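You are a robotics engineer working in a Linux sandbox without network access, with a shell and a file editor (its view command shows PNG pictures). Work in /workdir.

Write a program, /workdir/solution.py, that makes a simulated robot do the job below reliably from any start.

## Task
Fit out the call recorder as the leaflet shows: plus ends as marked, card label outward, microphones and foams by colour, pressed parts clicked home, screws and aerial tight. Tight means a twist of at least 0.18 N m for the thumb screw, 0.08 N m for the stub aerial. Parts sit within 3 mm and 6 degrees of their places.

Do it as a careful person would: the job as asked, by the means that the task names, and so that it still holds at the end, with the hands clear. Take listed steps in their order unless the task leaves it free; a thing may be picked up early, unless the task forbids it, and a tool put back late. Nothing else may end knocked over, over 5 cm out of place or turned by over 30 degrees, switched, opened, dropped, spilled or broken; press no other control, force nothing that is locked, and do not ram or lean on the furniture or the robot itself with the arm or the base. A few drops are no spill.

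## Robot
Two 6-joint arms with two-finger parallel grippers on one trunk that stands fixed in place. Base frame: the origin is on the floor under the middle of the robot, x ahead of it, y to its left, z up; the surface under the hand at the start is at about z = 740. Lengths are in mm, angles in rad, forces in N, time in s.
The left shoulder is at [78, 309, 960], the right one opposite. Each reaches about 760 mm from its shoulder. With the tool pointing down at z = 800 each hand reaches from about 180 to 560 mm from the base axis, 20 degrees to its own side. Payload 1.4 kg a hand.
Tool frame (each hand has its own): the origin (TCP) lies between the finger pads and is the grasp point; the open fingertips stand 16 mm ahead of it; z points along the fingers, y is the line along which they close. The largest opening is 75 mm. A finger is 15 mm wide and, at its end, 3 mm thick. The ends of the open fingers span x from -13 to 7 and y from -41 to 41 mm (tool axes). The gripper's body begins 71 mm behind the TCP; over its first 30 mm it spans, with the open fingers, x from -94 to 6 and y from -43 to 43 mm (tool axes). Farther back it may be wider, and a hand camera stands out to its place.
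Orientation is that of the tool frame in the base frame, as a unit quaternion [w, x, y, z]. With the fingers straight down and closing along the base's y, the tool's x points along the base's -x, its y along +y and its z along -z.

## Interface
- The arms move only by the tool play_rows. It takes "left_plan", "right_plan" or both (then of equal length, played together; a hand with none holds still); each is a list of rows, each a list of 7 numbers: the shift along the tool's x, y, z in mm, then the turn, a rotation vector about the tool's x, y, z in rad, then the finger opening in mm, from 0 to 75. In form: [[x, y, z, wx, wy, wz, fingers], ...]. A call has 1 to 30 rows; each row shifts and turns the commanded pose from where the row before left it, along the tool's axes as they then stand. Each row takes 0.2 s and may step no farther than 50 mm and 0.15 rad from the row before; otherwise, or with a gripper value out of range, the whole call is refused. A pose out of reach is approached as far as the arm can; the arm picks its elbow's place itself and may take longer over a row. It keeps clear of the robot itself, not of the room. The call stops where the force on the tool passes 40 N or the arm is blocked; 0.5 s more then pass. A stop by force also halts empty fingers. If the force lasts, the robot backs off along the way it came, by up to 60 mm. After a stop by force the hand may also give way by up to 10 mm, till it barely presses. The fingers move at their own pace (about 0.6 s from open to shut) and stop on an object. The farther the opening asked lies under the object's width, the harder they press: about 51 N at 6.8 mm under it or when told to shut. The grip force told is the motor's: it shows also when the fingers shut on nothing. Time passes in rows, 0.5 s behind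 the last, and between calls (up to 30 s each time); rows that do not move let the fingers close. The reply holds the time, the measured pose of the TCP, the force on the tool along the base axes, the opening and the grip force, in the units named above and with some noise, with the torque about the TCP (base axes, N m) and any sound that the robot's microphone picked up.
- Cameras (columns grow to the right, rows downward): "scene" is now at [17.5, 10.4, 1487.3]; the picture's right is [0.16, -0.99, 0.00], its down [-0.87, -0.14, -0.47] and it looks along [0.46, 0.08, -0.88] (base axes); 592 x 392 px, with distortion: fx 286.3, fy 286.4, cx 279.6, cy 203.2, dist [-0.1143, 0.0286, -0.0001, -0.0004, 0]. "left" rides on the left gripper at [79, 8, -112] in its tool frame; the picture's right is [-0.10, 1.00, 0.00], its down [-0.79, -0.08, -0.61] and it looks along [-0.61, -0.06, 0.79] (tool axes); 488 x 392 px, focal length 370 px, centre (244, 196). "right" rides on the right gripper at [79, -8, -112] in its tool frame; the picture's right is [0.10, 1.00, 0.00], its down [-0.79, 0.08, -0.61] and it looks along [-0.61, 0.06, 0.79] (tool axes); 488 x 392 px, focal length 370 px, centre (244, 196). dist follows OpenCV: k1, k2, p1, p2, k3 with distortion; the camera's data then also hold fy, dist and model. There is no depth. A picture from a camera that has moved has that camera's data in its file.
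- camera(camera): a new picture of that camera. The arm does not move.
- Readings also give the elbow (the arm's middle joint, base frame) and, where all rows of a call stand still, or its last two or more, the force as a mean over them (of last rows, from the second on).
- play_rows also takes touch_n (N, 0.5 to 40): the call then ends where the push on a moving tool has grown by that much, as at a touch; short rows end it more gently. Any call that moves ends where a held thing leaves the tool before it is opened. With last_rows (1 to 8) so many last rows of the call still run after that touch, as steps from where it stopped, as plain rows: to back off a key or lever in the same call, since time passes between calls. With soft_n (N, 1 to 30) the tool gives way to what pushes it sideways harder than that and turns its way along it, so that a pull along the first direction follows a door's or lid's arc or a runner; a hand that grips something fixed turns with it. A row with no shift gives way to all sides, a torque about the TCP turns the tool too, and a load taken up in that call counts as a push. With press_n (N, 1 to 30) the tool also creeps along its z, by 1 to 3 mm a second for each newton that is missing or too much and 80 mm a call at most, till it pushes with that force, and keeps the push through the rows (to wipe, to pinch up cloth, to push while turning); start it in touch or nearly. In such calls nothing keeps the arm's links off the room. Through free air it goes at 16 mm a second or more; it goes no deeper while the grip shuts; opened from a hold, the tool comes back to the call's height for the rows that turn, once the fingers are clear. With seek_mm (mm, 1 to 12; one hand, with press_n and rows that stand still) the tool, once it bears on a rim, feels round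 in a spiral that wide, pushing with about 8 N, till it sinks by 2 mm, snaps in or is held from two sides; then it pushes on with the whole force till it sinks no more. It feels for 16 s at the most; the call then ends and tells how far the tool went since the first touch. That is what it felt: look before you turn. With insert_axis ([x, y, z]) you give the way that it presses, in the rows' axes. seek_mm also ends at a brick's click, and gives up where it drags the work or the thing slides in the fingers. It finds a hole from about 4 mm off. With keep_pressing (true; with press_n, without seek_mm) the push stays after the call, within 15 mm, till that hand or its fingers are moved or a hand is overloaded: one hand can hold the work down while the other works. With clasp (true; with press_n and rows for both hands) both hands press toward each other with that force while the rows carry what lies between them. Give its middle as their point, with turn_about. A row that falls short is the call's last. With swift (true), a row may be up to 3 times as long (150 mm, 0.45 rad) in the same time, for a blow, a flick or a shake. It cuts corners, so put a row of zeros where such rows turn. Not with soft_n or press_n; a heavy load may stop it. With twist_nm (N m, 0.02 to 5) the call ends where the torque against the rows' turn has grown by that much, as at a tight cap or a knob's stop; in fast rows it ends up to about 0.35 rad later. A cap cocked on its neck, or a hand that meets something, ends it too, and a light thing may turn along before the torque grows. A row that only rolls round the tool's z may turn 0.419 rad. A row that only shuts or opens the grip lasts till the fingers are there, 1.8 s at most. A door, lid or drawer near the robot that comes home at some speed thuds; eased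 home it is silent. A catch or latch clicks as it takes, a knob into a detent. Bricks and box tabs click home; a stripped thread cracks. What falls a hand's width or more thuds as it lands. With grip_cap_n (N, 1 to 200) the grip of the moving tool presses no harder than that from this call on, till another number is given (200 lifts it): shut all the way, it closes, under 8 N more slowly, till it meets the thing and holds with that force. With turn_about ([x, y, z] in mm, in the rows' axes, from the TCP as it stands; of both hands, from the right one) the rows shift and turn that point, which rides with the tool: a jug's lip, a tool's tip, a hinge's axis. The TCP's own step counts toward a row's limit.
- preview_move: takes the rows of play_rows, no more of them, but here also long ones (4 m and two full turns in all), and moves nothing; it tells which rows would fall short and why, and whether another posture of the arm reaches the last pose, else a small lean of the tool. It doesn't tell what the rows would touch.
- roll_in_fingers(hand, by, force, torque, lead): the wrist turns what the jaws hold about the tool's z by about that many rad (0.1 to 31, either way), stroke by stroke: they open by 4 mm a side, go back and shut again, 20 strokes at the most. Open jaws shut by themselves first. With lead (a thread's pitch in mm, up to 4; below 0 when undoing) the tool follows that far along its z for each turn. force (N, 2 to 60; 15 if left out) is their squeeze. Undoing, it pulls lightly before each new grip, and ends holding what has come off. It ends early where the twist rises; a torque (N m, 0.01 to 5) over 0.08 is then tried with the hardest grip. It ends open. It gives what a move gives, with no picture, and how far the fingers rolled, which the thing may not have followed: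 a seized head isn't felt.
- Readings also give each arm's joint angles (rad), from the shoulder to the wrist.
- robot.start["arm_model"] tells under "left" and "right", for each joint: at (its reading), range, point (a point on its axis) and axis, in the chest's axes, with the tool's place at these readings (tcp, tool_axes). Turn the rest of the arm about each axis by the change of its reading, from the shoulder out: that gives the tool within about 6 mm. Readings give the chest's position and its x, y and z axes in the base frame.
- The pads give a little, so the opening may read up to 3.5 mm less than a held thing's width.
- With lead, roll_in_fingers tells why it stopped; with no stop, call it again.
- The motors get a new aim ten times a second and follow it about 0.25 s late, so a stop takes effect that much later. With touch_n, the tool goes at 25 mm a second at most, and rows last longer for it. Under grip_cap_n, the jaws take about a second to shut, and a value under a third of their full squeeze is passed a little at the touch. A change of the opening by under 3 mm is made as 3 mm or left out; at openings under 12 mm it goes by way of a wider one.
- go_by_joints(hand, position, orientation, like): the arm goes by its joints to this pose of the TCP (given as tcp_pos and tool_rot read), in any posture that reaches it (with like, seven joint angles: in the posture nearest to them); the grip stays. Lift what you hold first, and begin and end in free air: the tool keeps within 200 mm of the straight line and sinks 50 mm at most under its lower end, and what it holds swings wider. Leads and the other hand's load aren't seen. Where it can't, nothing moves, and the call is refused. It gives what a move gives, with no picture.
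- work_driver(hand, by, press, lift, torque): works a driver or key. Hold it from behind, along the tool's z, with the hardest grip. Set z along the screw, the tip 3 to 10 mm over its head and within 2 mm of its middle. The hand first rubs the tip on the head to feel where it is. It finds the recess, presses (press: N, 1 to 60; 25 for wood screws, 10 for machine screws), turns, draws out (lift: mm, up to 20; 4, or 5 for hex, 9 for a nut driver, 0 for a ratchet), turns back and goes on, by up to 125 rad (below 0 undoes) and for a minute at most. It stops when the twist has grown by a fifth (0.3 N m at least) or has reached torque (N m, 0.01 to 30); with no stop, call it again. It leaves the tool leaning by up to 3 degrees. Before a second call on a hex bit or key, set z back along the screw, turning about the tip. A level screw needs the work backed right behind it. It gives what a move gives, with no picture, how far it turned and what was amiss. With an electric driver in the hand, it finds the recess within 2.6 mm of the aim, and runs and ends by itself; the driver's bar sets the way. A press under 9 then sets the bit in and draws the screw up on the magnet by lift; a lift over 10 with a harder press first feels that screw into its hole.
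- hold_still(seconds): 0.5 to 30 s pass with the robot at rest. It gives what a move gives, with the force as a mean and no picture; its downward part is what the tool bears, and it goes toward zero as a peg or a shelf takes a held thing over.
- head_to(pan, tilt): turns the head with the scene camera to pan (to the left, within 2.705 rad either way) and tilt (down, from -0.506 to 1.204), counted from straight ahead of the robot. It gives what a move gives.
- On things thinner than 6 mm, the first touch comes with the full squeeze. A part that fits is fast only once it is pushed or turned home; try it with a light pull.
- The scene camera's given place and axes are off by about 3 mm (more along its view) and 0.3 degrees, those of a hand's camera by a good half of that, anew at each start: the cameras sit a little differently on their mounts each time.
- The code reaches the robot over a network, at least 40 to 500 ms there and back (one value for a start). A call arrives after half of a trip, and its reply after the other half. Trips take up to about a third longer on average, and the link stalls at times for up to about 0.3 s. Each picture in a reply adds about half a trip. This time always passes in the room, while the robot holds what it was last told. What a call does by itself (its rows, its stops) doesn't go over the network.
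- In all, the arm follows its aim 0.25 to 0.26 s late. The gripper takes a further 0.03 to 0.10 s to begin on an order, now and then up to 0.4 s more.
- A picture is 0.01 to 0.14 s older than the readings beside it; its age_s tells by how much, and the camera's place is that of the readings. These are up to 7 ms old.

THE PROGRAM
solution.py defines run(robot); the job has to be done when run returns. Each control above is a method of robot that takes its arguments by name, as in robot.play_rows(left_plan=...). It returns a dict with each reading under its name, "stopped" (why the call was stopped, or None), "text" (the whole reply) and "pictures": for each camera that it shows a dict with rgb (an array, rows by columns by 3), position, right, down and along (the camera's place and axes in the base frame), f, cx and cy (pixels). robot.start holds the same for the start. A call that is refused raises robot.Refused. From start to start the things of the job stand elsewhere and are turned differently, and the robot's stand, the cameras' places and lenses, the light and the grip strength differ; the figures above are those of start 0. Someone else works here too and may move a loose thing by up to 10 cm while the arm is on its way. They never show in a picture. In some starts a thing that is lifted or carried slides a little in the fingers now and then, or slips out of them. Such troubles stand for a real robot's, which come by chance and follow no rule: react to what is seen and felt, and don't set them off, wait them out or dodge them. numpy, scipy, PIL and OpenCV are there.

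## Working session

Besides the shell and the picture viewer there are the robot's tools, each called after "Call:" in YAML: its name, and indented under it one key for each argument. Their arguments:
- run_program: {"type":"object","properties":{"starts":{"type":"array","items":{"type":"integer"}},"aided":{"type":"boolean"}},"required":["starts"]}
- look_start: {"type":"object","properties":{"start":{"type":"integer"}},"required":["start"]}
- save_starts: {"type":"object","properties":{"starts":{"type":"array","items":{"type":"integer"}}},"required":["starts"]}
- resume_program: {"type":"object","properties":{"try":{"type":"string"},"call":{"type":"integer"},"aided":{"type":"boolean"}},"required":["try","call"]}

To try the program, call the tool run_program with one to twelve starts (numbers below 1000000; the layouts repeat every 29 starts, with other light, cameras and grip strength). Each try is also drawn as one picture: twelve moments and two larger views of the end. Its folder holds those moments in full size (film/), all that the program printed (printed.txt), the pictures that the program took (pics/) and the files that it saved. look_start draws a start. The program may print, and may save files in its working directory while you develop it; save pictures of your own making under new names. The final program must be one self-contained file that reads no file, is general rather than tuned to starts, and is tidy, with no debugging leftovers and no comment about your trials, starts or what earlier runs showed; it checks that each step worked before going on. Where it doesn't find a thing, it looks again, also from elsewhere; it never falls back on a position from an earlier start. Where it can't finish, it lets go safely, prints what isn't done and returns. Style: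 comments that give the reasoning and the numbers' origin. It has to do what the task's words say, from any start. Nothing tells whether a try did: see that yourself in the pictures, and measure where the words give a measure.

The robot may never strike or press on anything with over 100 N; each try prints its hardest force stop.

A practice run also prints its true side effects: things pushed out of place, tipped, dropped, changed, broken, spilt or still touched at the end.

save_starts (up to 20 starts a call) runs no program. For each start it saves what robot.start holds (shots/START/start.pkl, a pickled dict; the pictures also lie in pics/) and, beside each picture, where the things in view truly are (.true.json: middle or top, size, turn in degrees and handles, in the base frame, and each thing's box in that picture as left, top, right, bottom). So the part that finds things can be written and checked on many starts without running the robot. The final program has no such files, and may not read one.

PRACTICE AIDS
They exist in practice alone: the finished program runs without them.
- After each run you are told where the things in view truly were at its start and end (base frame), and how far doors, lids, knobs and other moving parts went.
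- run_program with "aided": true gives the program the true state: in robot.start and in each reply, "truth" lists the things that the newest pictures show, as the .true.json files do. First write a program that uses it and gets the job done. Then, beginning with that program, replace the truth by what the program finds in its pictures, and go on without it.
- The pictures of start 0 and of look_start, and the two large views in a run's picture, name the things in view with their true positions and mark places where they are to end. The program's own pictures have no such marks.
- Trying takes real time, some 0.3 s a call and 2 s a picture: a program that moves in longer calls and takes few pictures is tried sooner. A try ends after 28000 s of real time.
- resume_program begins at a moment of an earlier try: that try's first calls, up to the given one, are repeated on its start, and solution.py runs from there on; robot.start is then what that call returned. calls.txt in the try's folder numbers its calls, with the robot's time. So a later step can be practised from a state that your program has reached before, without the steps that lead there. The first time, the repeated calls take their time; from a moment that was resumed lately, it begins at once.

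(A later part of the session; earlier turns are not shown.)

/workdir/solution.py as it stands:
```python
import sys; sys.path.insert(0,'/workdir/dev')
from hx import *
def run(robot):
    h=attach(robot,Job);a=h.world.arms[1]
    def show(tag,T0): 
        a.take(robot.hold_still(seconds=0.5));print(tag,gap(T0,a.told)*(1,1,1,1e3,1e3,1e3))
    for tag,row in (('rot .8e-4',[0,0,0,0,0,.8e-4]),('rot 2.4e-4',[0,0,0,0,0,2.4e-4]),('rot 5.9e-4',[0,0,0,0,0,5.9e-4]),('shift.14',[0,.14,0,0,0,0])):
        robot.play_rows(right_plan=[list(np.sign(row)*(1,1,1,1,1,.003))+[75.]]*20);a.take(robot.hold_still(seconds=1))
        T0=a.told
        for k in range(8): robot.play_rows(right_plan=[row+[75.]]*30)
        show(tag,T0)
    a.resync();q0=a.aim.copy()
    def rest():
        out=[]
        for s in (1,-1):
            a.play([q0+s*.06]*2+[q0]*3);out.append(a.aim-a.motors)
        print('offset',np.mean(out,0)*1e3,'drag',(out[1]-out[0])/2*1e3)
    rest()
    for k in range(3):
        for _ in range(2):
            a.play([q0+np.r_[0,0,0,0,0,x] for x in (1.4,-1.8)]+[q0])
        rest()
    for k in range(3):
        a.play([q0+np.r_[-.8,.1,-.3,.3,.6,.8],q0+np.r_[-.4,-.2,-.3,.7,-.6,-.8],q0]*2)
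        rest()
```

```bash
cd /workdir && cp dev/drv_full.py solution.py && cat dev/drv_full.py && wc dev/p*.py && cat dev/p4_arm.py
```

```text
import sys; sys.path.insert(0,'/workdir/dev')
from hx import *
def run(robot):
    h=attach(robot,Job);G["most"]=6;G["cap"]=1700
    try: h.work()
    except Capped: print('capped')
    summary(h)
   168    803   5921 dev/p1_math.py
   194   1615  10496 dev/p2_models.py
   343   2291  17604 dev/p3_vision.py
   427   2728  20260 dev/p4_arm.py
   363   2655  21692 dev/p5_world.py
   232   1854  13278 dev/p6_plan.py
   346   2060  17812 dev/p7_hands.py
   533   3802  30764 dev/p8_job.py
  2606  17808 137827 total
from p3_vision import *


def log(*a):  # DEV
    pass  # DEV


# --------------------------------------------------------------------- arm
# Joint angles q are counted from the posture with the upper arm upright and
# the tool straight down; the lengths are those of robot.start["arm_model"].
HALF = np.pi / 2
LOW = np.array([-2.58, -1.536, 0.035 - HALF, -1.536 - HALF, -1.536, -2.059])
HIGH = np.array([2.58, 2.059, 3.054 - HALF, 1.536 - HALF, 1.536, 2.059])
LINKS = [(Z, (0, 0, 0)), (Y, (20, 0, 0)), (Y, (0, 0, 264)), (Y, (245, 0, 60)), (X, (0, 0, -74)), (Z, (0, 0, 0))]
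DOWN = turn(np.pi * Y)
FLANGE = DOWN @ shift(44, 0, 166.3)
FOREARM, BEND = np.hypot(245, 60), np.arctan2(245, 60)
# The hand cameras' mean places on the tool; each start's own is measured.
MOUNT = {"left": shift(78.55, 8.07, -110.89) @ turn((-0.4940, -0.5450, 1.6024)),
         "right": shift(79.19, -7.81, -111.47) @ turn((-0.5327, -0.4831, 1.4159))}
# Measured on the joints: stiffness in N mm / rad; the lag behind the command that
# friction causes, its scatter, and half the play between motor and link, in rad.
STIFF = np.array([80, 80, 80, 10, 10, 10]) * 1e3
DRAG = np.array([5.5, 19, 14, 12, 12, 10]) * 1e-3
SCATTER = np.array([2.2, 5, 5, 4, 3.5, 3.5]) * 1e-3
PLAY = np.array([3, 0, 0, 0, 1.5, 1.5]) * 1e-3
# What a fit of joint offsets and the foot's place leaves over, in mm and rad.
STRAY = np.repeat([0.6, 0.003], 3)
ROW_GRAIN = np.repeat([0.1, np.radians(0.01)], 3)       # the steps in which rows are taken
JOINT_SETS = [np.flatnonzero([k >> j & 1 for j in range(6)]) for k in range(1, 64)]


def chain(q):
    """The six joints' frames and the tool's, seen from the arm's foot."""
    frames, T = [], np.eye(4)
    for (axis, offset), angle in zip(LINKS, q):
        step = turn(axis * angle)
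        step[:3, 3] = offset
        T = T @ step
        frames.append(T)
    return frames + [T @ FLANGE]


def angles(T):
    """The inverse of chain() with the elbow up; None out of reach."""
    wrist = T[:3, 3] - T[:3, :3] @ (44, 0, 166.3)
    swing = np.arctan2(wrist[1], wrist[0])
    M = (turn(-swing * Z) @ T @ DOWN)[:3, :3]
    pitch = np.arctan2(M[0, 2], M[2, 2])
    x, z = np.hypot(*wrist[:2]) - 20 + 74 * np.sin(pitch), wrist[2] + 74 * np.cos(pitch)
    cos = (x * x + z * z - 264 ** 2 - FOREARM ** 2) / (2 * 264 * FOREARM)
    if abs(cos) > 1:
        return None
    elbow = np.arccos(cos)
    shoulder = np.arctan2(x, z) - np.arctan2(FOREARM * np.sin(elbow), 264 + FOREARM * cos)
    return np.array([swing, shoulder, elbow - BEND, pitch - shoulder - elbow + BEND,
                     np.arcsin(min(max(-M[1, 2], -1), 1)), np.arctan2(M[1, 0], M[1, 1])])


def slack(q):
    """How far a posture is from the joints' ends and from the stretched elbow."""
    return float(min((q - LOW).min(), (HIGH - q).min(), 0.35 * (q[2] + BEND - 0.12)))


def jacobian(frames, point):
    """Shift of a point, and the turn, for each joint (base axes)."""
    axes = np.array([F[:3, :3] @ axis for F, (axis, _) in zip(frames, LINKS)])
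    return np.vstack([np.cross(axes, point - np.array([F[:3, 3] for F in frames[:6]])).T, axes.T])


def finger_balls():
    """Balls (x, y, z, radius) that fill the finger on the +y side when shut."""
    balls = []
    for z in (14.8, 10, 5, 0, -6, -13, -21, -30, -40, -50, -60):
        far, inner, outer = (np.interp(z, SECTIONS[:, 0], SECTIONS[:, k]) for k in (1, 2, 3))
        r = (outer - inner) / 2
        balls += [(x, inner + r, z, r) for x in np.linspace(far + r, 6.4 - r, int((6.4 - far) / (4 + r)) + 1)]
    return np.array(balls)


FINGER = finger_balls()
PALM = np.array([(x, y, -86, 15) for x in (-79, -56, -33, -9) for y in (-29, -10, 10, 29)]
                + [(x, y, z, 4) for x in (-90, 2) for y in np.linspace(-40, 40, 7) for z in (-75, -97)]
                + [(x, y, z, r) for x, z, r in ((-86, -67, 7), (-74, -56, 6)) for y in np.linspace(-36, 36, 7)]     # a rack
                + [(-44, 0, z, 34) for z in (-115, -140, -166)]
                + [(x, 0, -124, 10) for x in range(-5, 80, 14)]       # the camera's stalk
                + [(86, 0, -122, 26)], float)                         # the camera, on either hand


def hand_balls(opening):
    finger = FINGER + (0, opening / 2, 0, 0)
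    return np.vstack([finger, finger * (1, -1, 1, 1), PALM])


def moved(T, balls):
    return np.c_[apply(T, balls[:, :3]), balls[:, 3]]


def read_pose(reply, name):
    T = shift(reply[name + "_tcp_pos"])
    T[:3, :3] = Rotation.from_quat(np.roll(reply[name + "_tool_rot"], -1)).as_matrix()
    return T


def camera_pose(picture):
    return frame(picture["right"], picture["along"], picture["position"])


class Obstacles:
    """Boxes and cylinders, as (pose, half sizes, is round), and the table."""

    def __init__(self, solids, balls=None):
        self.poses = np.array([s[0] for s in solids]).reshape(-1, 4, 4)
        self.half = np.array([s[1] for s in solids], float).reshape(-1, 3)
        self.round = np.array([s[2] for s in solids], bool)
        self.span = np.einsum("kij,kj->ki", np.abs(self.poses[:, :3, :3]), self.half)
        self.balls = balls      # the other arm

    def distances(self, balls, far=30.0, table=True):
        """Each ball's distance from the nearest obstacle, `far` at most."""
        p, r = balls[:, :3], balls[:, 3]
        out = np.minimum(p[:, 2] - TABLE, far + r) if table else far + r
        close = (np.abs(p[:, None] - self.poses[:, :3, 3]) < self.span + (r + far)[:, None, None]).all(-1)
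        i, k = np.nonzero(close)
        local = np.abs(np.einsum("ni,nij->nj", p[i] - self.poses[k, :3, 3], self.poses[k, :3, :3]))
        local[:, 0] = np.where(self.round[k], np.hypot(local[:, 0], local[:, 1]), local[:, 0])
        local[self.round[k], 1] = -1e3
        d = local - self.half[k]
        np.minimum.at(out, i, np.sqrt((np.maximum(d, 0) ** 2).sum(1)) + np.minimum(d.max(1, initial=-1e3), 0))
        if self.balls is not None:
            # The robot keeps its arms apart by itself; 20 mm more spares it that.
            big = np.flatnonzero(r > 12)
            apart = np.linalg.norm(p[big, None] - self.balls[:, :3], axis=-1) - self.balls[:, 3]
            out[big] = np.minimum(out[big], apart.min(1) - 20)
        return out - r

    def clearance(self, balls, **options):
        return float(self.distances(balls, **options).min())


class Belief:
    """A Kalman filter over the errors of arms, cameras and things. Each look
    ties a thing to a camera, and so mends both by what is least sure."""

    def __init__(self):
        self.cov, self.nodes = np.zeros((0, 0)), []

    def add(self, node, spread):
        node.slot = slice(len(self.cov), len(self.cov) + len(spread))
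        self.cov = np.pad(self.cov, (0, len(spread)))
        self.nodes.append(node)
        self.reset(node.slot, spread)

    def reset(self, slot, spread):
        self.cov[slot] = self.cov[:, slot] = 0
        self.loosen(slot, spread)

    def loosen(self, slot, spread):
        self.cov[slot, slot] += np.diag(np.square(spread))

    def update(self, A, S, x, C):
        """A maps the errors to a motion of covariance S, which was found to be x with covariance C."""
        K = self.cov @ A.T @ np.linalg.inv(S)
        self.cov -= K @ (S - C) @ K.T
        self.cov = (self.cov + self.cov.T) / 2
        for node in self.nodes:
            node.correct(K[node.slot] @ x)


class Body:
    """A thing or the head's camera. It lies at `local` on its parent: the
    base (None), another thing or a hand."""

    def __init__(self, belief, name, kind=None):
        self.belief, self.name, self.kind = belief, name, kind
        self.parent, self.local = None, np.eye(4)
        self.known = self.sure = self.fitted = False        # sure: a hand's camera has seen it there
        self.unseen = None      # which spots of the table are still to be searched for it
        belief.add(self, np.zeros(6))

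    @property
    def base(self):
        return np.eye(4) if self.parent is None else self.parent.pose

    @property
    def pose(self):
        return self.base @ self.local

    @property
    def centre(self):
        return apply(self.pose, self.kind.middle if self.kind else np.zeros(3))

    @property
    def item(self):
        return self.kind.mesh, self.pose

    def rides(self, other):
        return self.parent is other or (isinstance(self.parent, Body) and self.parent.rides(other))

    def put(self, pose, spread, parent=None):
        """Sets the pose, with its scatter in the parent's axes."""
        self.parent, self.known = parent, True
        self.local = inv(self.base) @ pose
        self.belief.reset(self.slot, spread)

    def motion(self, point):
        """How each error of the filter moves a point of this body."""
        A = np.zeros((6, len(self.belief.cov))) if self.parent is None else self.parent.motion(point)
        A[:, self.slot] = lever(self.base, self.centre, point)
        return A

    def correct(self, x):
        self.local = about(apply(self.local, self.kind.middle if self.kind else np.zeros(3)), x) @ self.local


class Arm:
    """One arm. All poses are true ones: the readings' errors (an offset on each
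    joint, a misplaced foot and a stray rest at the tool) are measured by eye."""

    def __init__(self, robot, belief, name):
        self.robot, self.belief, self.name = robot, belief, name
        self.side = 1 if name == "left" else -1
        self.stand = shift(60, 300 * self.side, 960)
        self.error = np.zeros(18)
        belief.add(self, np.r_[[0.015, 0.015, 0.015, 0.035, 0.035, 0.04], [5] * 3, [0.01] * 3, STRAY])
        self.correct(self.error)
        self.mount = MOUNT[name]
        self.q = np.zeros(6)
        self.drag, self.bias = DRAG.copy(), np.zeros(6)     # each joint's lag is learnt: bias +- drag
        self.heard = ""
        self.load, self.load_at = np.zeros(3), np.zeros(3)      # the force it is to exert, and where on the tool
        self.take(robot.start)
        self.grip = min(self.width, 75)
        self.start_anew()

    def start_anew(self):
        """Takes the commanded joint angles, and the pose that the rows add up to, from the readings."""
        self.aim, self.sent = self.motors.copy(), chain(self.motors)[-1]

    def correct(self, x):
        self.error = self.error + x
        self.foot, self.stray = self.stand @ nudge(self.error[6:12]), nudge(self.error[12:])

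    def motion(self, point):
        frames, A = self.frames(self.q), np.zeros((6, len(self.belief.cov)))
        A[:, self.slot] = np.hstack([jacobian(frames, point), lever(self.foot, self.foot[:3, 3], point),
                                     lever(frames[-1], frames[-1][:3, 3], point)])
        return A

    def take(self, reply):
        s, a = self.side, np.radians(np.degrees(reply[self.name + "_joint angles"]).round(1))
        self.weigh(np.array([-s * a[0], a[1], a[3] - HALF, a[4] - HALF, s * (a[5] - HALF), s * a[6]]),
                   read_pose(reply, self.name))
        self.width = reply[self.name + "_grip_width"]
        self.reply = reply

    def weigh(self, q, read):
        """The angles come in steps of 0.1 degrees (0.6 mrad of error), the tool's
        place to 0.1 mm and its turn to 0.8 mrad; all are weighed together."""
        frames = [self.stand @ F for F in chain(q)]
        T = frames[-1]
        J, noise = jacobian(frames, T[:3, 3]), np.diag((np.repeat([0.1, 8e-4], 3) / 6e-4) ** 2)
        self.motors = q + J.T @ np.linalg.solve(J @ J.T + noise, np.r_[(read - T)[:3, 3], rotvec(read @ inv(T))])
        q = np.clip(self.q, self.motors - PLAY, self.motors + PLAY)
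        # The stray error and the bias belong to a posture, so they fade as the arm moves on.
        keep, part = np.exp(-norm(q - self.q) / 0.7), slice(self.slot.stop - 6, self.slot.stop)
        self.belief.cov[part] *= keep
        self.belief.cov[:, part] *= keep
        self.belief.loosen(part, STRAY * np.sqrt(1 - keep ** 2))
        self.correct(np.r_[np.zeros(12), (keep - 1) * self.error[12:]])
        self.q, self.bias = q, self.bias * keep

    def frames(self, q):
        frames = [self.foot @ F for F in chain(q + self.error[:6])]
        return frames[:6] + [frames[6] @ self.stray]

    @property
    def pose(self):
        return self.frames(self.q)[-1]

    @property
    def told(self):
        """The tool's pose as the robot itself reckons it."""
        return self.stand @ chain(self.motors)[-1]

    def solve(self, T, margin=0.07):
        """The readings that put the tool at T, if it can go there."""
        q = angles(inv(self.foot) @ T @ inv(self.stray))
        if q is None or slack(q) < margin or slack(q - self.error[:6]) < margin:
            return None
        return q - self.error[:6]

    def balls(self, q, hand):
        """The arm as balls, given those that ride on the tool."""
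        frames = self.frames(q)
        shoulder, elbow, wrist, bend = (frames[k][:3, 3] for k in (1, 2, 3, 4))
        along = np.linspace(0.2, 1, 5)[:, None]
        links = np.vstack([shoulder + (elbow - shoulder) * along, elbow + (wrist - elbow) * along,
                           bend + 40 * frames[3][:3, 0]])
        return np.vstack([moved(frames[-1], hand), np.c_[links, np.full(len(links), 46)]])

    def play(self, aims, **options):
        """Sends commanded joint angles as rows, cut to the rows' limits."""
        rows, last = [], self.aim
        for aim in aims:
            # A command beyond the joints' ends would be cut short, and the count of rows lost.
            aim = np.clip(aim, np.maximum(LOW + 0.01, [-9, -9, 0.1 - BEND, -9, -9, -9]), HIGH - 0.01)
            n = int(np.abs(aim - last).max() / 0.14) + 1
            while True:
                poses = [chain(last + (aim - last) * k / n)[-1] for k in range(1, n + 1)]
                if all(norm(s[:3]) < 48 and norm(s[3:]) < 0.145 for s in map(gap, [self.sent] + poses, poses)):
                    break
                n += 1
            for T in poses:
                # The robot rounds each row. What is lost so goes into the next one, lest it add up.
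                row = np.rint(gap(self.sent, T) / ROW_GRAIN) * ROW_GRAIN
                rows.append([*map(float, row), float(self.grip)])
                self.sent = self.sent @ nudge(row)
            last = aim
        self.aim = last.copy()
        for k in range(0, len(rows), 30):
            self.take(self.robot.play_rows(**{self.name + "_plan": rows[k:k + 30]}, **options))
            self.heard += self.reply["text"]
            if self.reply["stopped"]:
                self.start_anew()       # as the robot does after a stop
                return False
            if "out of reach" in self.reply["text"]:
                self.resync()
                self.reply["stopped"] = "a row fell short"
                return False
        return True

    def resync(self):
        """Rows are relative, so where the command isn't known it is set anew."""
        T = self.told
        self.start_anew()
        self.take(self.robot.go_by_joints(hand=self.name, position=T[:3, 3].tolist(), like=self.reply[self.name + "_joint angles"],
                                          orientation=np.roll(Rotation.from_matrix(T[:3, :3]).as_quat(), 1).tolist()))

    def sag(self, q):
        """What the command must lead by, friction aside, for the joints to bear the load."""
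        frames = self.frames(q)
        return self.bias + self.load @ jacobian(frames, apply(frames[-1], self.load_at))[:3] / STIFF

    def follow(self, path, rest=2, **options):
        """Goes along joint angles, leading each joint by its friction."""
        aims, last, full = [], self.q, self.drag + PLAY
        lead = np.clip(self.aim - self.q - self.sag(self.q), -full, full)
        for q in path:
            lead = np.where(np.abs(q - last) > 1e-3, np.sign(q - last) * full, lead)
            aims.append(q + lead + self.sag(q))
            last = q
        return self.play(aims + aims[-1:] * rest, **options)

    def step(self, joints, moves, rows=1):
        """Moves these joints alone. The others are eased toward the middle of their friction, which holds them."""
        sag, shares = self.sag(self.q), np.minimum(np.arange(1, rows + 3) / rows, 1)[:, None]
        aims = np.tile(self.motors + sag + np.clip(self.aim - self.motors - sag, -0.4 * self.drag, 0.4 * self.drag), (rows + 2, 1))
        aims[:, joints] = (self.q + sag)[joints] + shares * moves + np.sign(moves) * (self.drag + PLAY)[joints]
        return self.play(aims)

    def trim(self, tip, goal, within, tries=8, drift=(0, 0)):
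        """Brings the tool's point `tip` to where it is at the pose `goal`, within so much sideways
        (of a line that drifts by `drift` for each mm down), in height, in tilt and in yaw. The joints
        stick and slip, so each try moves only those that will do and that scatter least.
        Returns the last miss, in units of `within`."""
        scale = np.eye(6)
        scale[:2, 2] = drift
        scale /= np.array(within)[[0, 0, 1, 2, 2, 3], None]

        def size(e):
            return max(norm(e[:2]), abs(e[2]), norm(e[3:5]), abs(e[5]))

        stuck = 0
        for k in range(tries + 1):
            frames = self.frames(self.q)
            point = apply(frames[-1], tip)
            miss = scale @ np.r_[apply(goal, tip) - point, rotvec(goal @ inv(frames[-1]))]
            log("   trim", miss / np.diag(scale) * (1, 1, 1, 1e3, 1e3, 1e3), self.bias * 1e3)  # DEV
            if size(miss) < 1 or k == tries:
                break
            J, options = scale @ jacobian(frames, point), []
            for joints in JOINT_SETS:
                moves = np.linalg.lstsq(J[:, joints], miss, rcond=None)[0]
                rest = size(miss - J[:, joints] @ moves)
                options.append((30 * max(rest - 0.8, 0) + rest + norm(J[:, joints] * SCATTER[joints]) + 5 * norm(moves), joints, moves))
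            _, joints, moves = min(options, key=lambda o: o[0])
            log("     move", joints + 1, moves * 1e3)  # DEV
            before, ways = self.motors, np.sign(moves)
            if np.abs(moves).max() > 0.15 or stuck > 2 or not self.step(joints, moves):
                break
            # A hand that stays far off, try after try, rests on something.
            stuck = stuck + 1 if norm(self.motors - before) < 0.15 * norm(moves) and norm(moves) > 0.02 else 0
            late = (self.aim - self.motors - self.sag(self.q))[joints] - ways * self.drag[joints]
            late = np.clip(late + 4e-3 * ways * (np.abs(self.motors - before)[joints] < 1e-3), -0.01, 0.01)
            self.bias[joints] += 0.35 * late
            self.drag[joints] = np.clip(self.drag[joints] + 0.12 * ways * late, 0.6 * DRAG[joints], 1.5 * DRAG[joints])
        return size(miss)

    def arc(self, tip):
        """Where the point `tip` goes, and the shoulder's turn, for each mm that the shoulder alone lowers it."""
        frames = self.frames(self.q)
        way = jacobian(frames, apply(frames[-1], tip))[:3, 1]
        return way / -way[2], 1 / -way[2]

    def dip(self, tip, depth):
        """Lowers the hand, 5 mm a row, by the shoulder alone, which keeps the other joints where they were trimmed."""
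        return self.step([1], np.array([depth * self.arc(tip)[1]]), 1 + int(max(depth, 0) / 5))

    def bear(self, tip, q, forces):
        """Stays at the angles q and pushes down at `tip` with each force in turn. Every joint
        gets just the lead that its share of the force needs, so nothing is shoved sideways."""
        frames = self.frames(q)
        share = -jacobian(frames, apply(frames[-1], tip))[2] / STIFF
        return self.play([q + self.sag(q) + share * f + np.clip(share * f, -DRAG, DRAG) * [0, 1, 1, 0, 0, 0] for f in forces])

    def line(self, T, step=15.0):
        """Joint angles along the straight way to T; None if it leaves the reach."""
        start = self.pose
        way = gap(start, T)
        n = int(max(norm(way[:3]) / step, norm(way[3:]) / 0.08)) + 1
        path = [self.solve(start @ nudge(way * k / n), 0.02) for k in range(1, n + 1)]
        return None if any(q is None for q in path) else path

    def set_grip(self, opening, **options):
        self.grip = opening
        return self.play([self.aim], **options)
```

```bash
cd /workdir && cat dev/p7_hands.py
```

```text
from p6_plan import *

# ---------------------------------------------------------------- handling
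GRASP = np.array([0, 0, 12.0])      # the point between the pads that is aimed


class Trouble(Exception):
    """A step did not come off; the robot looks again and tries anew."""


class Hands:
    """Looking for things, taking them and putting them down."""

    def __init__(self, robot):
        self.robot = robot
        self.world = World(robot)
        self.planner = Planner(self.world)
        self.glances = []       # (point, direction) of the looks taken so far
        self.trying = None      # (body, tool's pose) while a hand goes for something
        self.grips = {}         # the grip in which each arm last took something
        for arm in self.world.arms:
            arm.resync()

    # ------------------------------------------------------------ moving
    def park(self, arm):
        """Out to the side, where the head's camera sees past the arm; a full hand stays over the table."""
        place = (330, 480 * arm.side, 900) if self.world.held(arm) else (130, 560 * arm.side, 1010)
        q = angles(inv(arm.stand) @ shift(place) @ turn(arm.side * np.arctan2(abs(place[1]) - 300, place[0] - 60) * Z) @ DOWN)
        if np.abs(arm.q - q)[:3].max() > 0.1:
            self.travel(arm, q, rest=0)

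    def go(self, arm, path, rest=2):
        if path is None:
            raise Trouble("there is no way for the arm")
        if not arm.follow(path, rest):
            raise Trouble(arm.reply["stopped"])

    def travel(self, arm, goal, rest=2):
        """Goes through free air. One arm works at a time."""
        if goal is None:
            raise Trouble("it is out of reach")
        self.go(arm, next(filter(None, (self.planner.route(arm, goal, room) for room in (25, 10, 3))), None), rest)
        if rest > 1 and np.abs(arm.q - goal).max() > 0.05:
            log("astray", arm.q - goal)
            if not self.world.held(arm):
                arm.resync()
            self.go(arm, [goal], rest)

    def glide(self, arm, T, step=10.0, rest=2):
        self.go(arm, arm.line(T, step), rest)

    def hover(self, stance, body):
        """Brings the open hand over a stance and makes sure that the body is still there."""
        arm, self.trying = stance.arm, (body, stance.tool)
        self.park(self.world.other(arm))
        arm.grip = 75
        self.travel(arm, arm.solve(stance.raised(HOVER), 0.03))
        self.look(arm, body)
        if not body.sure:
            raise Trouble(f"the {body.name} is not where it was")

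    def rise(self, arm, height=HOVER):
        """Draws the hand straight up, as far as the arm can, and away from the trunk."""
        stance = Stance(arm, None, arm.pose, 0, 0)
        stance.up += X * (8 - Obstacles(TRUNK).clearance(moved(arm.pose, PALM), far=8, table=False)) / 20
        self.go(arm, arm.line(stance.raised(height), 7) or arm.line(stance.raised(height / 2), 7)
                or [arm.q - (0, height / 450, 0, 0, 0, 0)], 0)

    def recover(self):
        """After any trouble: notes what has failed or fallen, and raises the hands clear."""
        self.planner.failed += [self.trying] if self.trying else []
        self.trying = None
        for arm in self.world.arms:
            arm.take(self.robot.hold_still(seconds=0.5))
            body = self.world.held(arm)
            if body and not self.gripping(arm, body):
                self.world.lose(body)
                body = None
            arm.load, arm.bias = Z * (body.kind.weight if body else 0), np.zeros(6)
            if not body and arm.grip < arm.width:
                arm.set_grip(min(arm.width + 10, 75), grip_cap_n=200)
            if arm.pose[2, 3] < TABLE + 130:
                self.rise(arm)

    # ----------------------------------------------------------- looking
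    def survey(self):
        """Searches the whole table with the head's camera for the things that are missing."""
        world = self.world
        for arm in world.arms:
            self.park(arm)
        self.robot.head_to(pan=0.0, tilt=HEAD_TILT)
        view = world.look(world.head)
        for body in world.known([world.leaflet]):
            if body.kind.big:
                world.sight(view, body, enough=0.4)
        world.search(view, [b for b in world.things if not b.known and b is not world.card])
        log("survey", view)
        if world.card.unseen is None and world.board.known:
            # The card is too small for this camera, but its holder is at one end of the board.
            clues = Clues(view, world.items(), 1)
            maps, near = clues.maps(CARD), np.c_[square(5) * 3, np.zeros(25)]
            world.board.local = max((world.board.pose @ turn(a * Z) for a in FLIPS), key=lambda T: clues.weigh(
                CARD, maps, T, apply(T @ HOLDER, CARD.middle) + near)[0].max())
            world.card.put(world.board.pose @ HOLDER, np.r_[1, 1, 0.5, 0.02, 0.02, 0.02], world.board)
        for body in world.things:
            if body.unseen is None:
                body.unseen = np.ones(len(world.spots), bool)

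    def inspect(self, point):
        """Looks at a point from 340 mm with a hand's camera, from a new side each time."""
        world, options = self.world, []
        for arm in [a for a in world.arms if world.held(a)] or world.arms:
            ray = arm.mount[:3, :3] @ unit((0, -0.18, 1))       # the fingers hide the picture's lower half
            radial = turn(np.arctan2(*(point - arm.foot[:3, 3])[1::-1]) * Z)
            obstacles, hand = self.planner.obstacles(), self.planner.riders(arm)
            for tilt in (-0.35, 0, 0.3, 0.6):
                for spin in (0, -0.9, 0.9, -1.7, 1.7):
                    R = radial @ turn(-tilt * Y) @ turn(spin * Z) @ DOWN
                    way = apply(R, ray)
                    q = arm.solve(shift(point - apply(R, arm.mount[:3, 3]) - 340 * way) @ R, 0.15)
                    if q is not None and obstacles.clearance(arm.balls(q, hand), far=41) > 40:
                        stale = sum(max(0.7 - norm(way - w), 0) for p, w in self.glances if norm(p - point) < 60)
                        options.append((2 * way[2] + 2 * stale + 0.15 * norm(q - arm.q), len(options), arm, q, way))
        if not options:
            return
        _, _, arm, q, way = min(options)
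        self.glances.append((point, way))
        self.park(world.other(arm))
        if not world.held(arm):
            arm.grip = 75
        self.travel(arm, q)
        view = world.look(arm)
        world.review(view)
        log("inspect", arm.name, point, "doubt:", [b.name for b in world.things if not b.sure], view)

    def locate(self):
        """Makes sure of all things: first where each is thought to be, then where
        it was last, then by the head's camera, and at last all over the table."""
        world, looks, surveys = self.world, {}, 0
        for _ in range(80):
            doubtful = [b for b in world.things if not b.sure and b is not world.leaflet]
            body = next((b for b in doubtful if b.known), None) or next((b for b in doubtful if b.unseen.any()), None)
            if body is None:
                return
            looks[body] = looks.get(body, 0) + 1
            if body.known and looks[body] % 4 == 0:
                world.lose(body)
            elif body.known or (looks[body] == 1 and norm(body.centre) > 100):
                self.inspect(np.r_[body.centre[:2], np.clip(body.centre[2], TABLE, TABLE + 50)])
            elif surveys < 2:
                surveys += 1
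                self.survey()
            else:
                left = np.flatnonzero(body.unseen)
                k = left[np.linalg.norm(world.spots[left] - body.centre, axis=1).argmin()]
                body.unseen[k] = False
                self.inspect(world.spots[k])

    def look(self, arm, *bodies, slid=4.0, guesses=()):
        """Takes a picture, and measures the large things and `bodies` in it. A body that
        should show well and doesn't is in doubt. Returns which of them were found."""
        world = self.world
        view = world.look(arm)
        shares, found = world.shares(view), {}
        for body in world.known([world.leaflet]):
            if body in bodies:
                found[body] = world.sight(view, body, slid if shares[body] > 0.1 and not body.fitted else 0, guesses=guesses)
                body.sure &= bool(found[body] or body.fitted or body.parent is arm or shares[body] < 0.3)
            elif body.kind.big and shares[body] > 0.05:
                world.sight(view, body, enough=0.45)
        log("look", arm.name, [(b.name, round(found.get(b, -1), 2), round(shares.get(b, -1), 2)) for b in bodies], view)
        return [bool(found.get(b)) for b in bodies]

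    # ------------------------------------------------------------ taking
    def follow_up(self, body, stance):
        """The stance like this one, now that the body's pose is known better."""
        swivels = (0, -0.25, 0.25, -0.5, 0.5) if stance.swivel else (0,)
        stances = self.planner.stances(stance.arm, body, body.pose, stance.grip, self.planner.obstacles([body]),
                                       swivels=swivels, strict=False)
        if not stances:
            raise Trouble("there is no room for the hand")
        return min(stances, key=lambda s: s.cost + 4 * norm(gap(s.tool, stance.tool)[3:]))

    def approach(self, body, stance):
        """Brings the open fingers round a body, looking twice on the way."""
        arm = stance.arm
        self.hover(stance, body)
        stance = self.follow_up(body, stance)
        arm.grip = stance.opening
        if norm(gap(arm.pose, stance.raised(HOVER)) * (1, 1, 1, 60, 60, 60)) > 12:
            self.travel(arm, arm.solve(stance.raised(HOVER), 0.03), rest=1)
        # The hand trails its command by up to 7 mm, so it is trimmed before it has less room than that.
        hand, obstacles = hand_balls(stance.opening), self.planner.obstacles()
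        top = max([h + 7 for h in (14, 21, 28, 35) if obstacles.clearance(moved(stance.raised(h), hand), table=False) < 7] + [14])
        self.glide(arm, stance.raised(max(top, 25)))
        self.look(arm, body)
        body.sure = True
        stance = self.follow_up(body, stance)
        for height in np.linspace(top, 0, 1 + int(np.ceil(top / 15))):
            if height < max(top, 25):
                self.glide(arm, stance.raised(max(height, 1)), 4)
            miss = arm.trim(GRASP, stance.raised(height), (1.8, 3, 0.04, 0.04) if height else (1.5, 1.5, 0.04, 0.04))
            if miss > 2.5:
                log("at grip", height, gap(stance.tool, arm.pose))
                raise Trouble(f"the fingers did not get round the {body.name}")
        log("at grip", top, gap(stance.tool, arm.pose))
        return stance

    def gripping(self, arm, body):
        """Whether the hand still holds a body. The light grip on a foam doesn't show in the motor's force."""
        if body.kind.soft:
            return "left the tool" not in arm.heard or self.look(arm, body)[0]
        return arm.reply[arm.name + "_grip_force"] > 5 and arm.width > 0.4

    def shut(self, body, stance, force=200):
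        """Grips a body, and checks its width; the pads give by up to 3.5 mm."""
        arm, width = stance.arm, stance.grip.width
        if body.kind.soft:
            self.pinch(arm, width)
        else:
            arm.set_grip(0, grip_cap_n=force)
        arm.heard = ""
        log("shut", arm.width, arm.reply[arm.name + "_grip_force"])
        if not (self.gripping(arm, body) and -5 < arm.width - width < 2.5):
            body.sure = False
            raise Trouble(f"the fingers shut to {arm.width:.1f} mm on the {body.name}")

    def pinch(self, arm, width):
        """Dents a foam by about 1.7 mm, which carries it; at 3 mm its bore no longer takes the microphone.
        The fingers overshoot by up to 1.5 mm and make no small steps, so they are set anew till it is right."""
        order = width - 1
        for _ in range(12):
            for opening in (order + 4.5, order, order):
                arm.grip = opening
                arm.play([arm.aim] * 2)
            miss = arm.width - width + 1.7
            log(" pinch", order, arm.width)
            if abs(miss) < 0.5:
                break
            order -= 0.5 * miss

    def take(self, body, stance):
        """Shuts the fingers that stand round a body."""
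        arm = stance.arm
        self.shut(body, stance)
        local = inv(arm.pose) @ body.pose
        if not body.kind.big:
            # The pads have turned and centred it between them.
            due = inv(stance.grip.pose)
            axis = due[:3, 2] if abs(due[1, 2]) > 0.9 else local[:3, 2] * (1, 0, 1)
            pivot = apply(stance.grip.pose, (-1, 0, 9)) * Z
            local = frame(due[:3, 0], axis, apply(local, pivot) * (1, 0, 1)) @ shift(-pivot)
        body.put(arm.pose @ local, (1.2, 0.5, 1, 0.01, 0.025, 0.015), arm)
        self.grips[arm], self.trying = stance.grip, None

    def lift(self, body, stance):
        """Takes a body up from where it rests. The pads set flat things straight; at round ones it looks."""
        stance = self.approach(body, stance)
        arm, rest = stance.arm, body.pose
        lay = inv(arm.pose) @ rest
        self.take(body, stance)
        arm.load, arm.load_at = Z * body.kind.weight, apply(body.local, body.kind.middle)
        self.glide(arm, stance.raised(HOVER), 6)
        log("lifted", gap(stance.raised(HOVER), arm.pose))
        if not body.kind.turns:
            # A short thing may be jammed askew as it lay, and a foam may have stayed behind.
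            self.look(arm, body, guesses=[arm.pose @ lay] + [rest] * body.kind.soft)
            log("in hand", gap(inv(stance.grip.pose), body.local), errs(self.world, [body]))
            if norm(body.centre - apply(rest, body.kind.middle)) < HOVER / 3:
                self.world.lose(body)
                raise Trouble(f"the {body.name} did not come along")

    def placing(self, arm, goals):
        """The best stance to put the held body at one of the goals, as it now lies in the hand."""
        body = self.world.held(arm)
        grip, obstacles = Grip(inv(body.local), self.grips[arm].width), self.planner.obstacles([body])
        stances = [s for goal in goals for s in self.planner.stances(arm, body, goal, grip, obstacles, True, strict=False)]
        return min(stances, key=lambda s: s.cost, default=None)

    def relax(self, arm):
        """Takes the lead for a load or a push off the joints, so that the hand doesn't jump when it opens."""
        arm.load = np.zeros(3)
        arm.step([], np.zeros(0))

    def let_go(self, arm, opening, parent=None):
        """Opens, draws back and looks how the body has come to rest."""
        body = self.world.held(arm)
        self.relax(arm)
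        pose = body.pose
        arm.set_grip(opening)
        body.put(pose, np.zeros(6), parent)
        self.world.belief.loosen(body.slot, self.world.freedom(body) * 2 + (0, 0, 1.5, 0.01, 0.01, 0))
        self.draw_back(arm, body)

    def draw_back(self, arm, body):
        self.trying = None
        self.rise(arm)
        arm.grip = 75
        arm.play([arm.aim] * 3)
        body.sure = self.look(arm, *[b for b in (body.parent, body) if b])[-1]

    def set_down(self, arm, goal):
        """Puts the held body on the table."""
        body, stance = self.world.held(arm), self.placing(arm, [goal])
        if stance is None:
            raise Trouble(f"the {body.name} can't be put there")
        there = stance.tool @ body.local
        self.travel(arm, arm.solve(stance.raised(HOVER), 0.03))
        self.look(arm, body)
        stance.tool = there @ inv(body.local)
        self.glide(arm, stance.raised(10), 8, 1)
        self.glide(arm, stance.raised(-1), 3)
        log("down", gap(stance.tool, arm.pose), arm.reply[arm.name + "_force"])
        high = apply(body.pose, body.kind.mesh.points)[:, 2].min() - apply(there, body.kind.mesh.points)[:, 2].min()
        if high > 1:
            arm.dip(apply(body.local, body.kind.middle), high + 1)
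        self.let_go(arm, stance.opening)

    def drag(self, body):
        """Draws a body that no grip can take over the table, with the shut fingertips."""
        plan = self.planner.rake(body)
        if plan:
            self.hover(plan[0], body)
            plan = self.planner.rake(body)
        if plan is None:
            raise Trouble(f"the {body.name} is out of reach")
        stance, way = plan
        arm, before = stance.arm, body.centre
        log("drag", body.name, arm.name, stance.cost, way, stance.tool[:3, 2], stance.tool[:3, 0], apply(stance.tool, FINGERTIP) - before, truth_line(body))
        self.park(self.world.other(arm))
        arm.grip = 0
        self.travel(arm, arm.solve(stance.raised(HOVER)))
        self.glide(arm, stance.raised(8), 8)
        arm.trim(FINGERTIP, stance.raised(8), (2, 3, 0.05, 0.05), 4)
        self.glide(arm, stance.tool, 4, 0)
        # The soft wrist needs a lead both for the push and for the pull, which is about half of push and weight.
        push = min(2 + 2 * body.kind.weight, 8)
        path, arm.load_at = arm.line(shift(way) @ stance.tool, 4), FINGERTIP
        for arm.load, part in ((-Z * push / 2, [arm.q]), (-Z * push, [arm.q]), (unit(way) * (push + body.kind.weight) / 2 - Z * push, path)):
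            self.go(arm, part, 1)
            log(" dragging", apply(arm.pose, FINGERTIP) - before, arm.reply[arm.name + "_force"])
        self.relax(arm)
        body.put(shift(way * 0.7) @ body.pose, self.world.freedom(body) * norm(way) / 4)
        self.draw_back(arm, body)
        log("dragged", body.sure, body.centre - before, truth_line(body))
        body.sure = False       # it may have rolled on, or stayed behind
```

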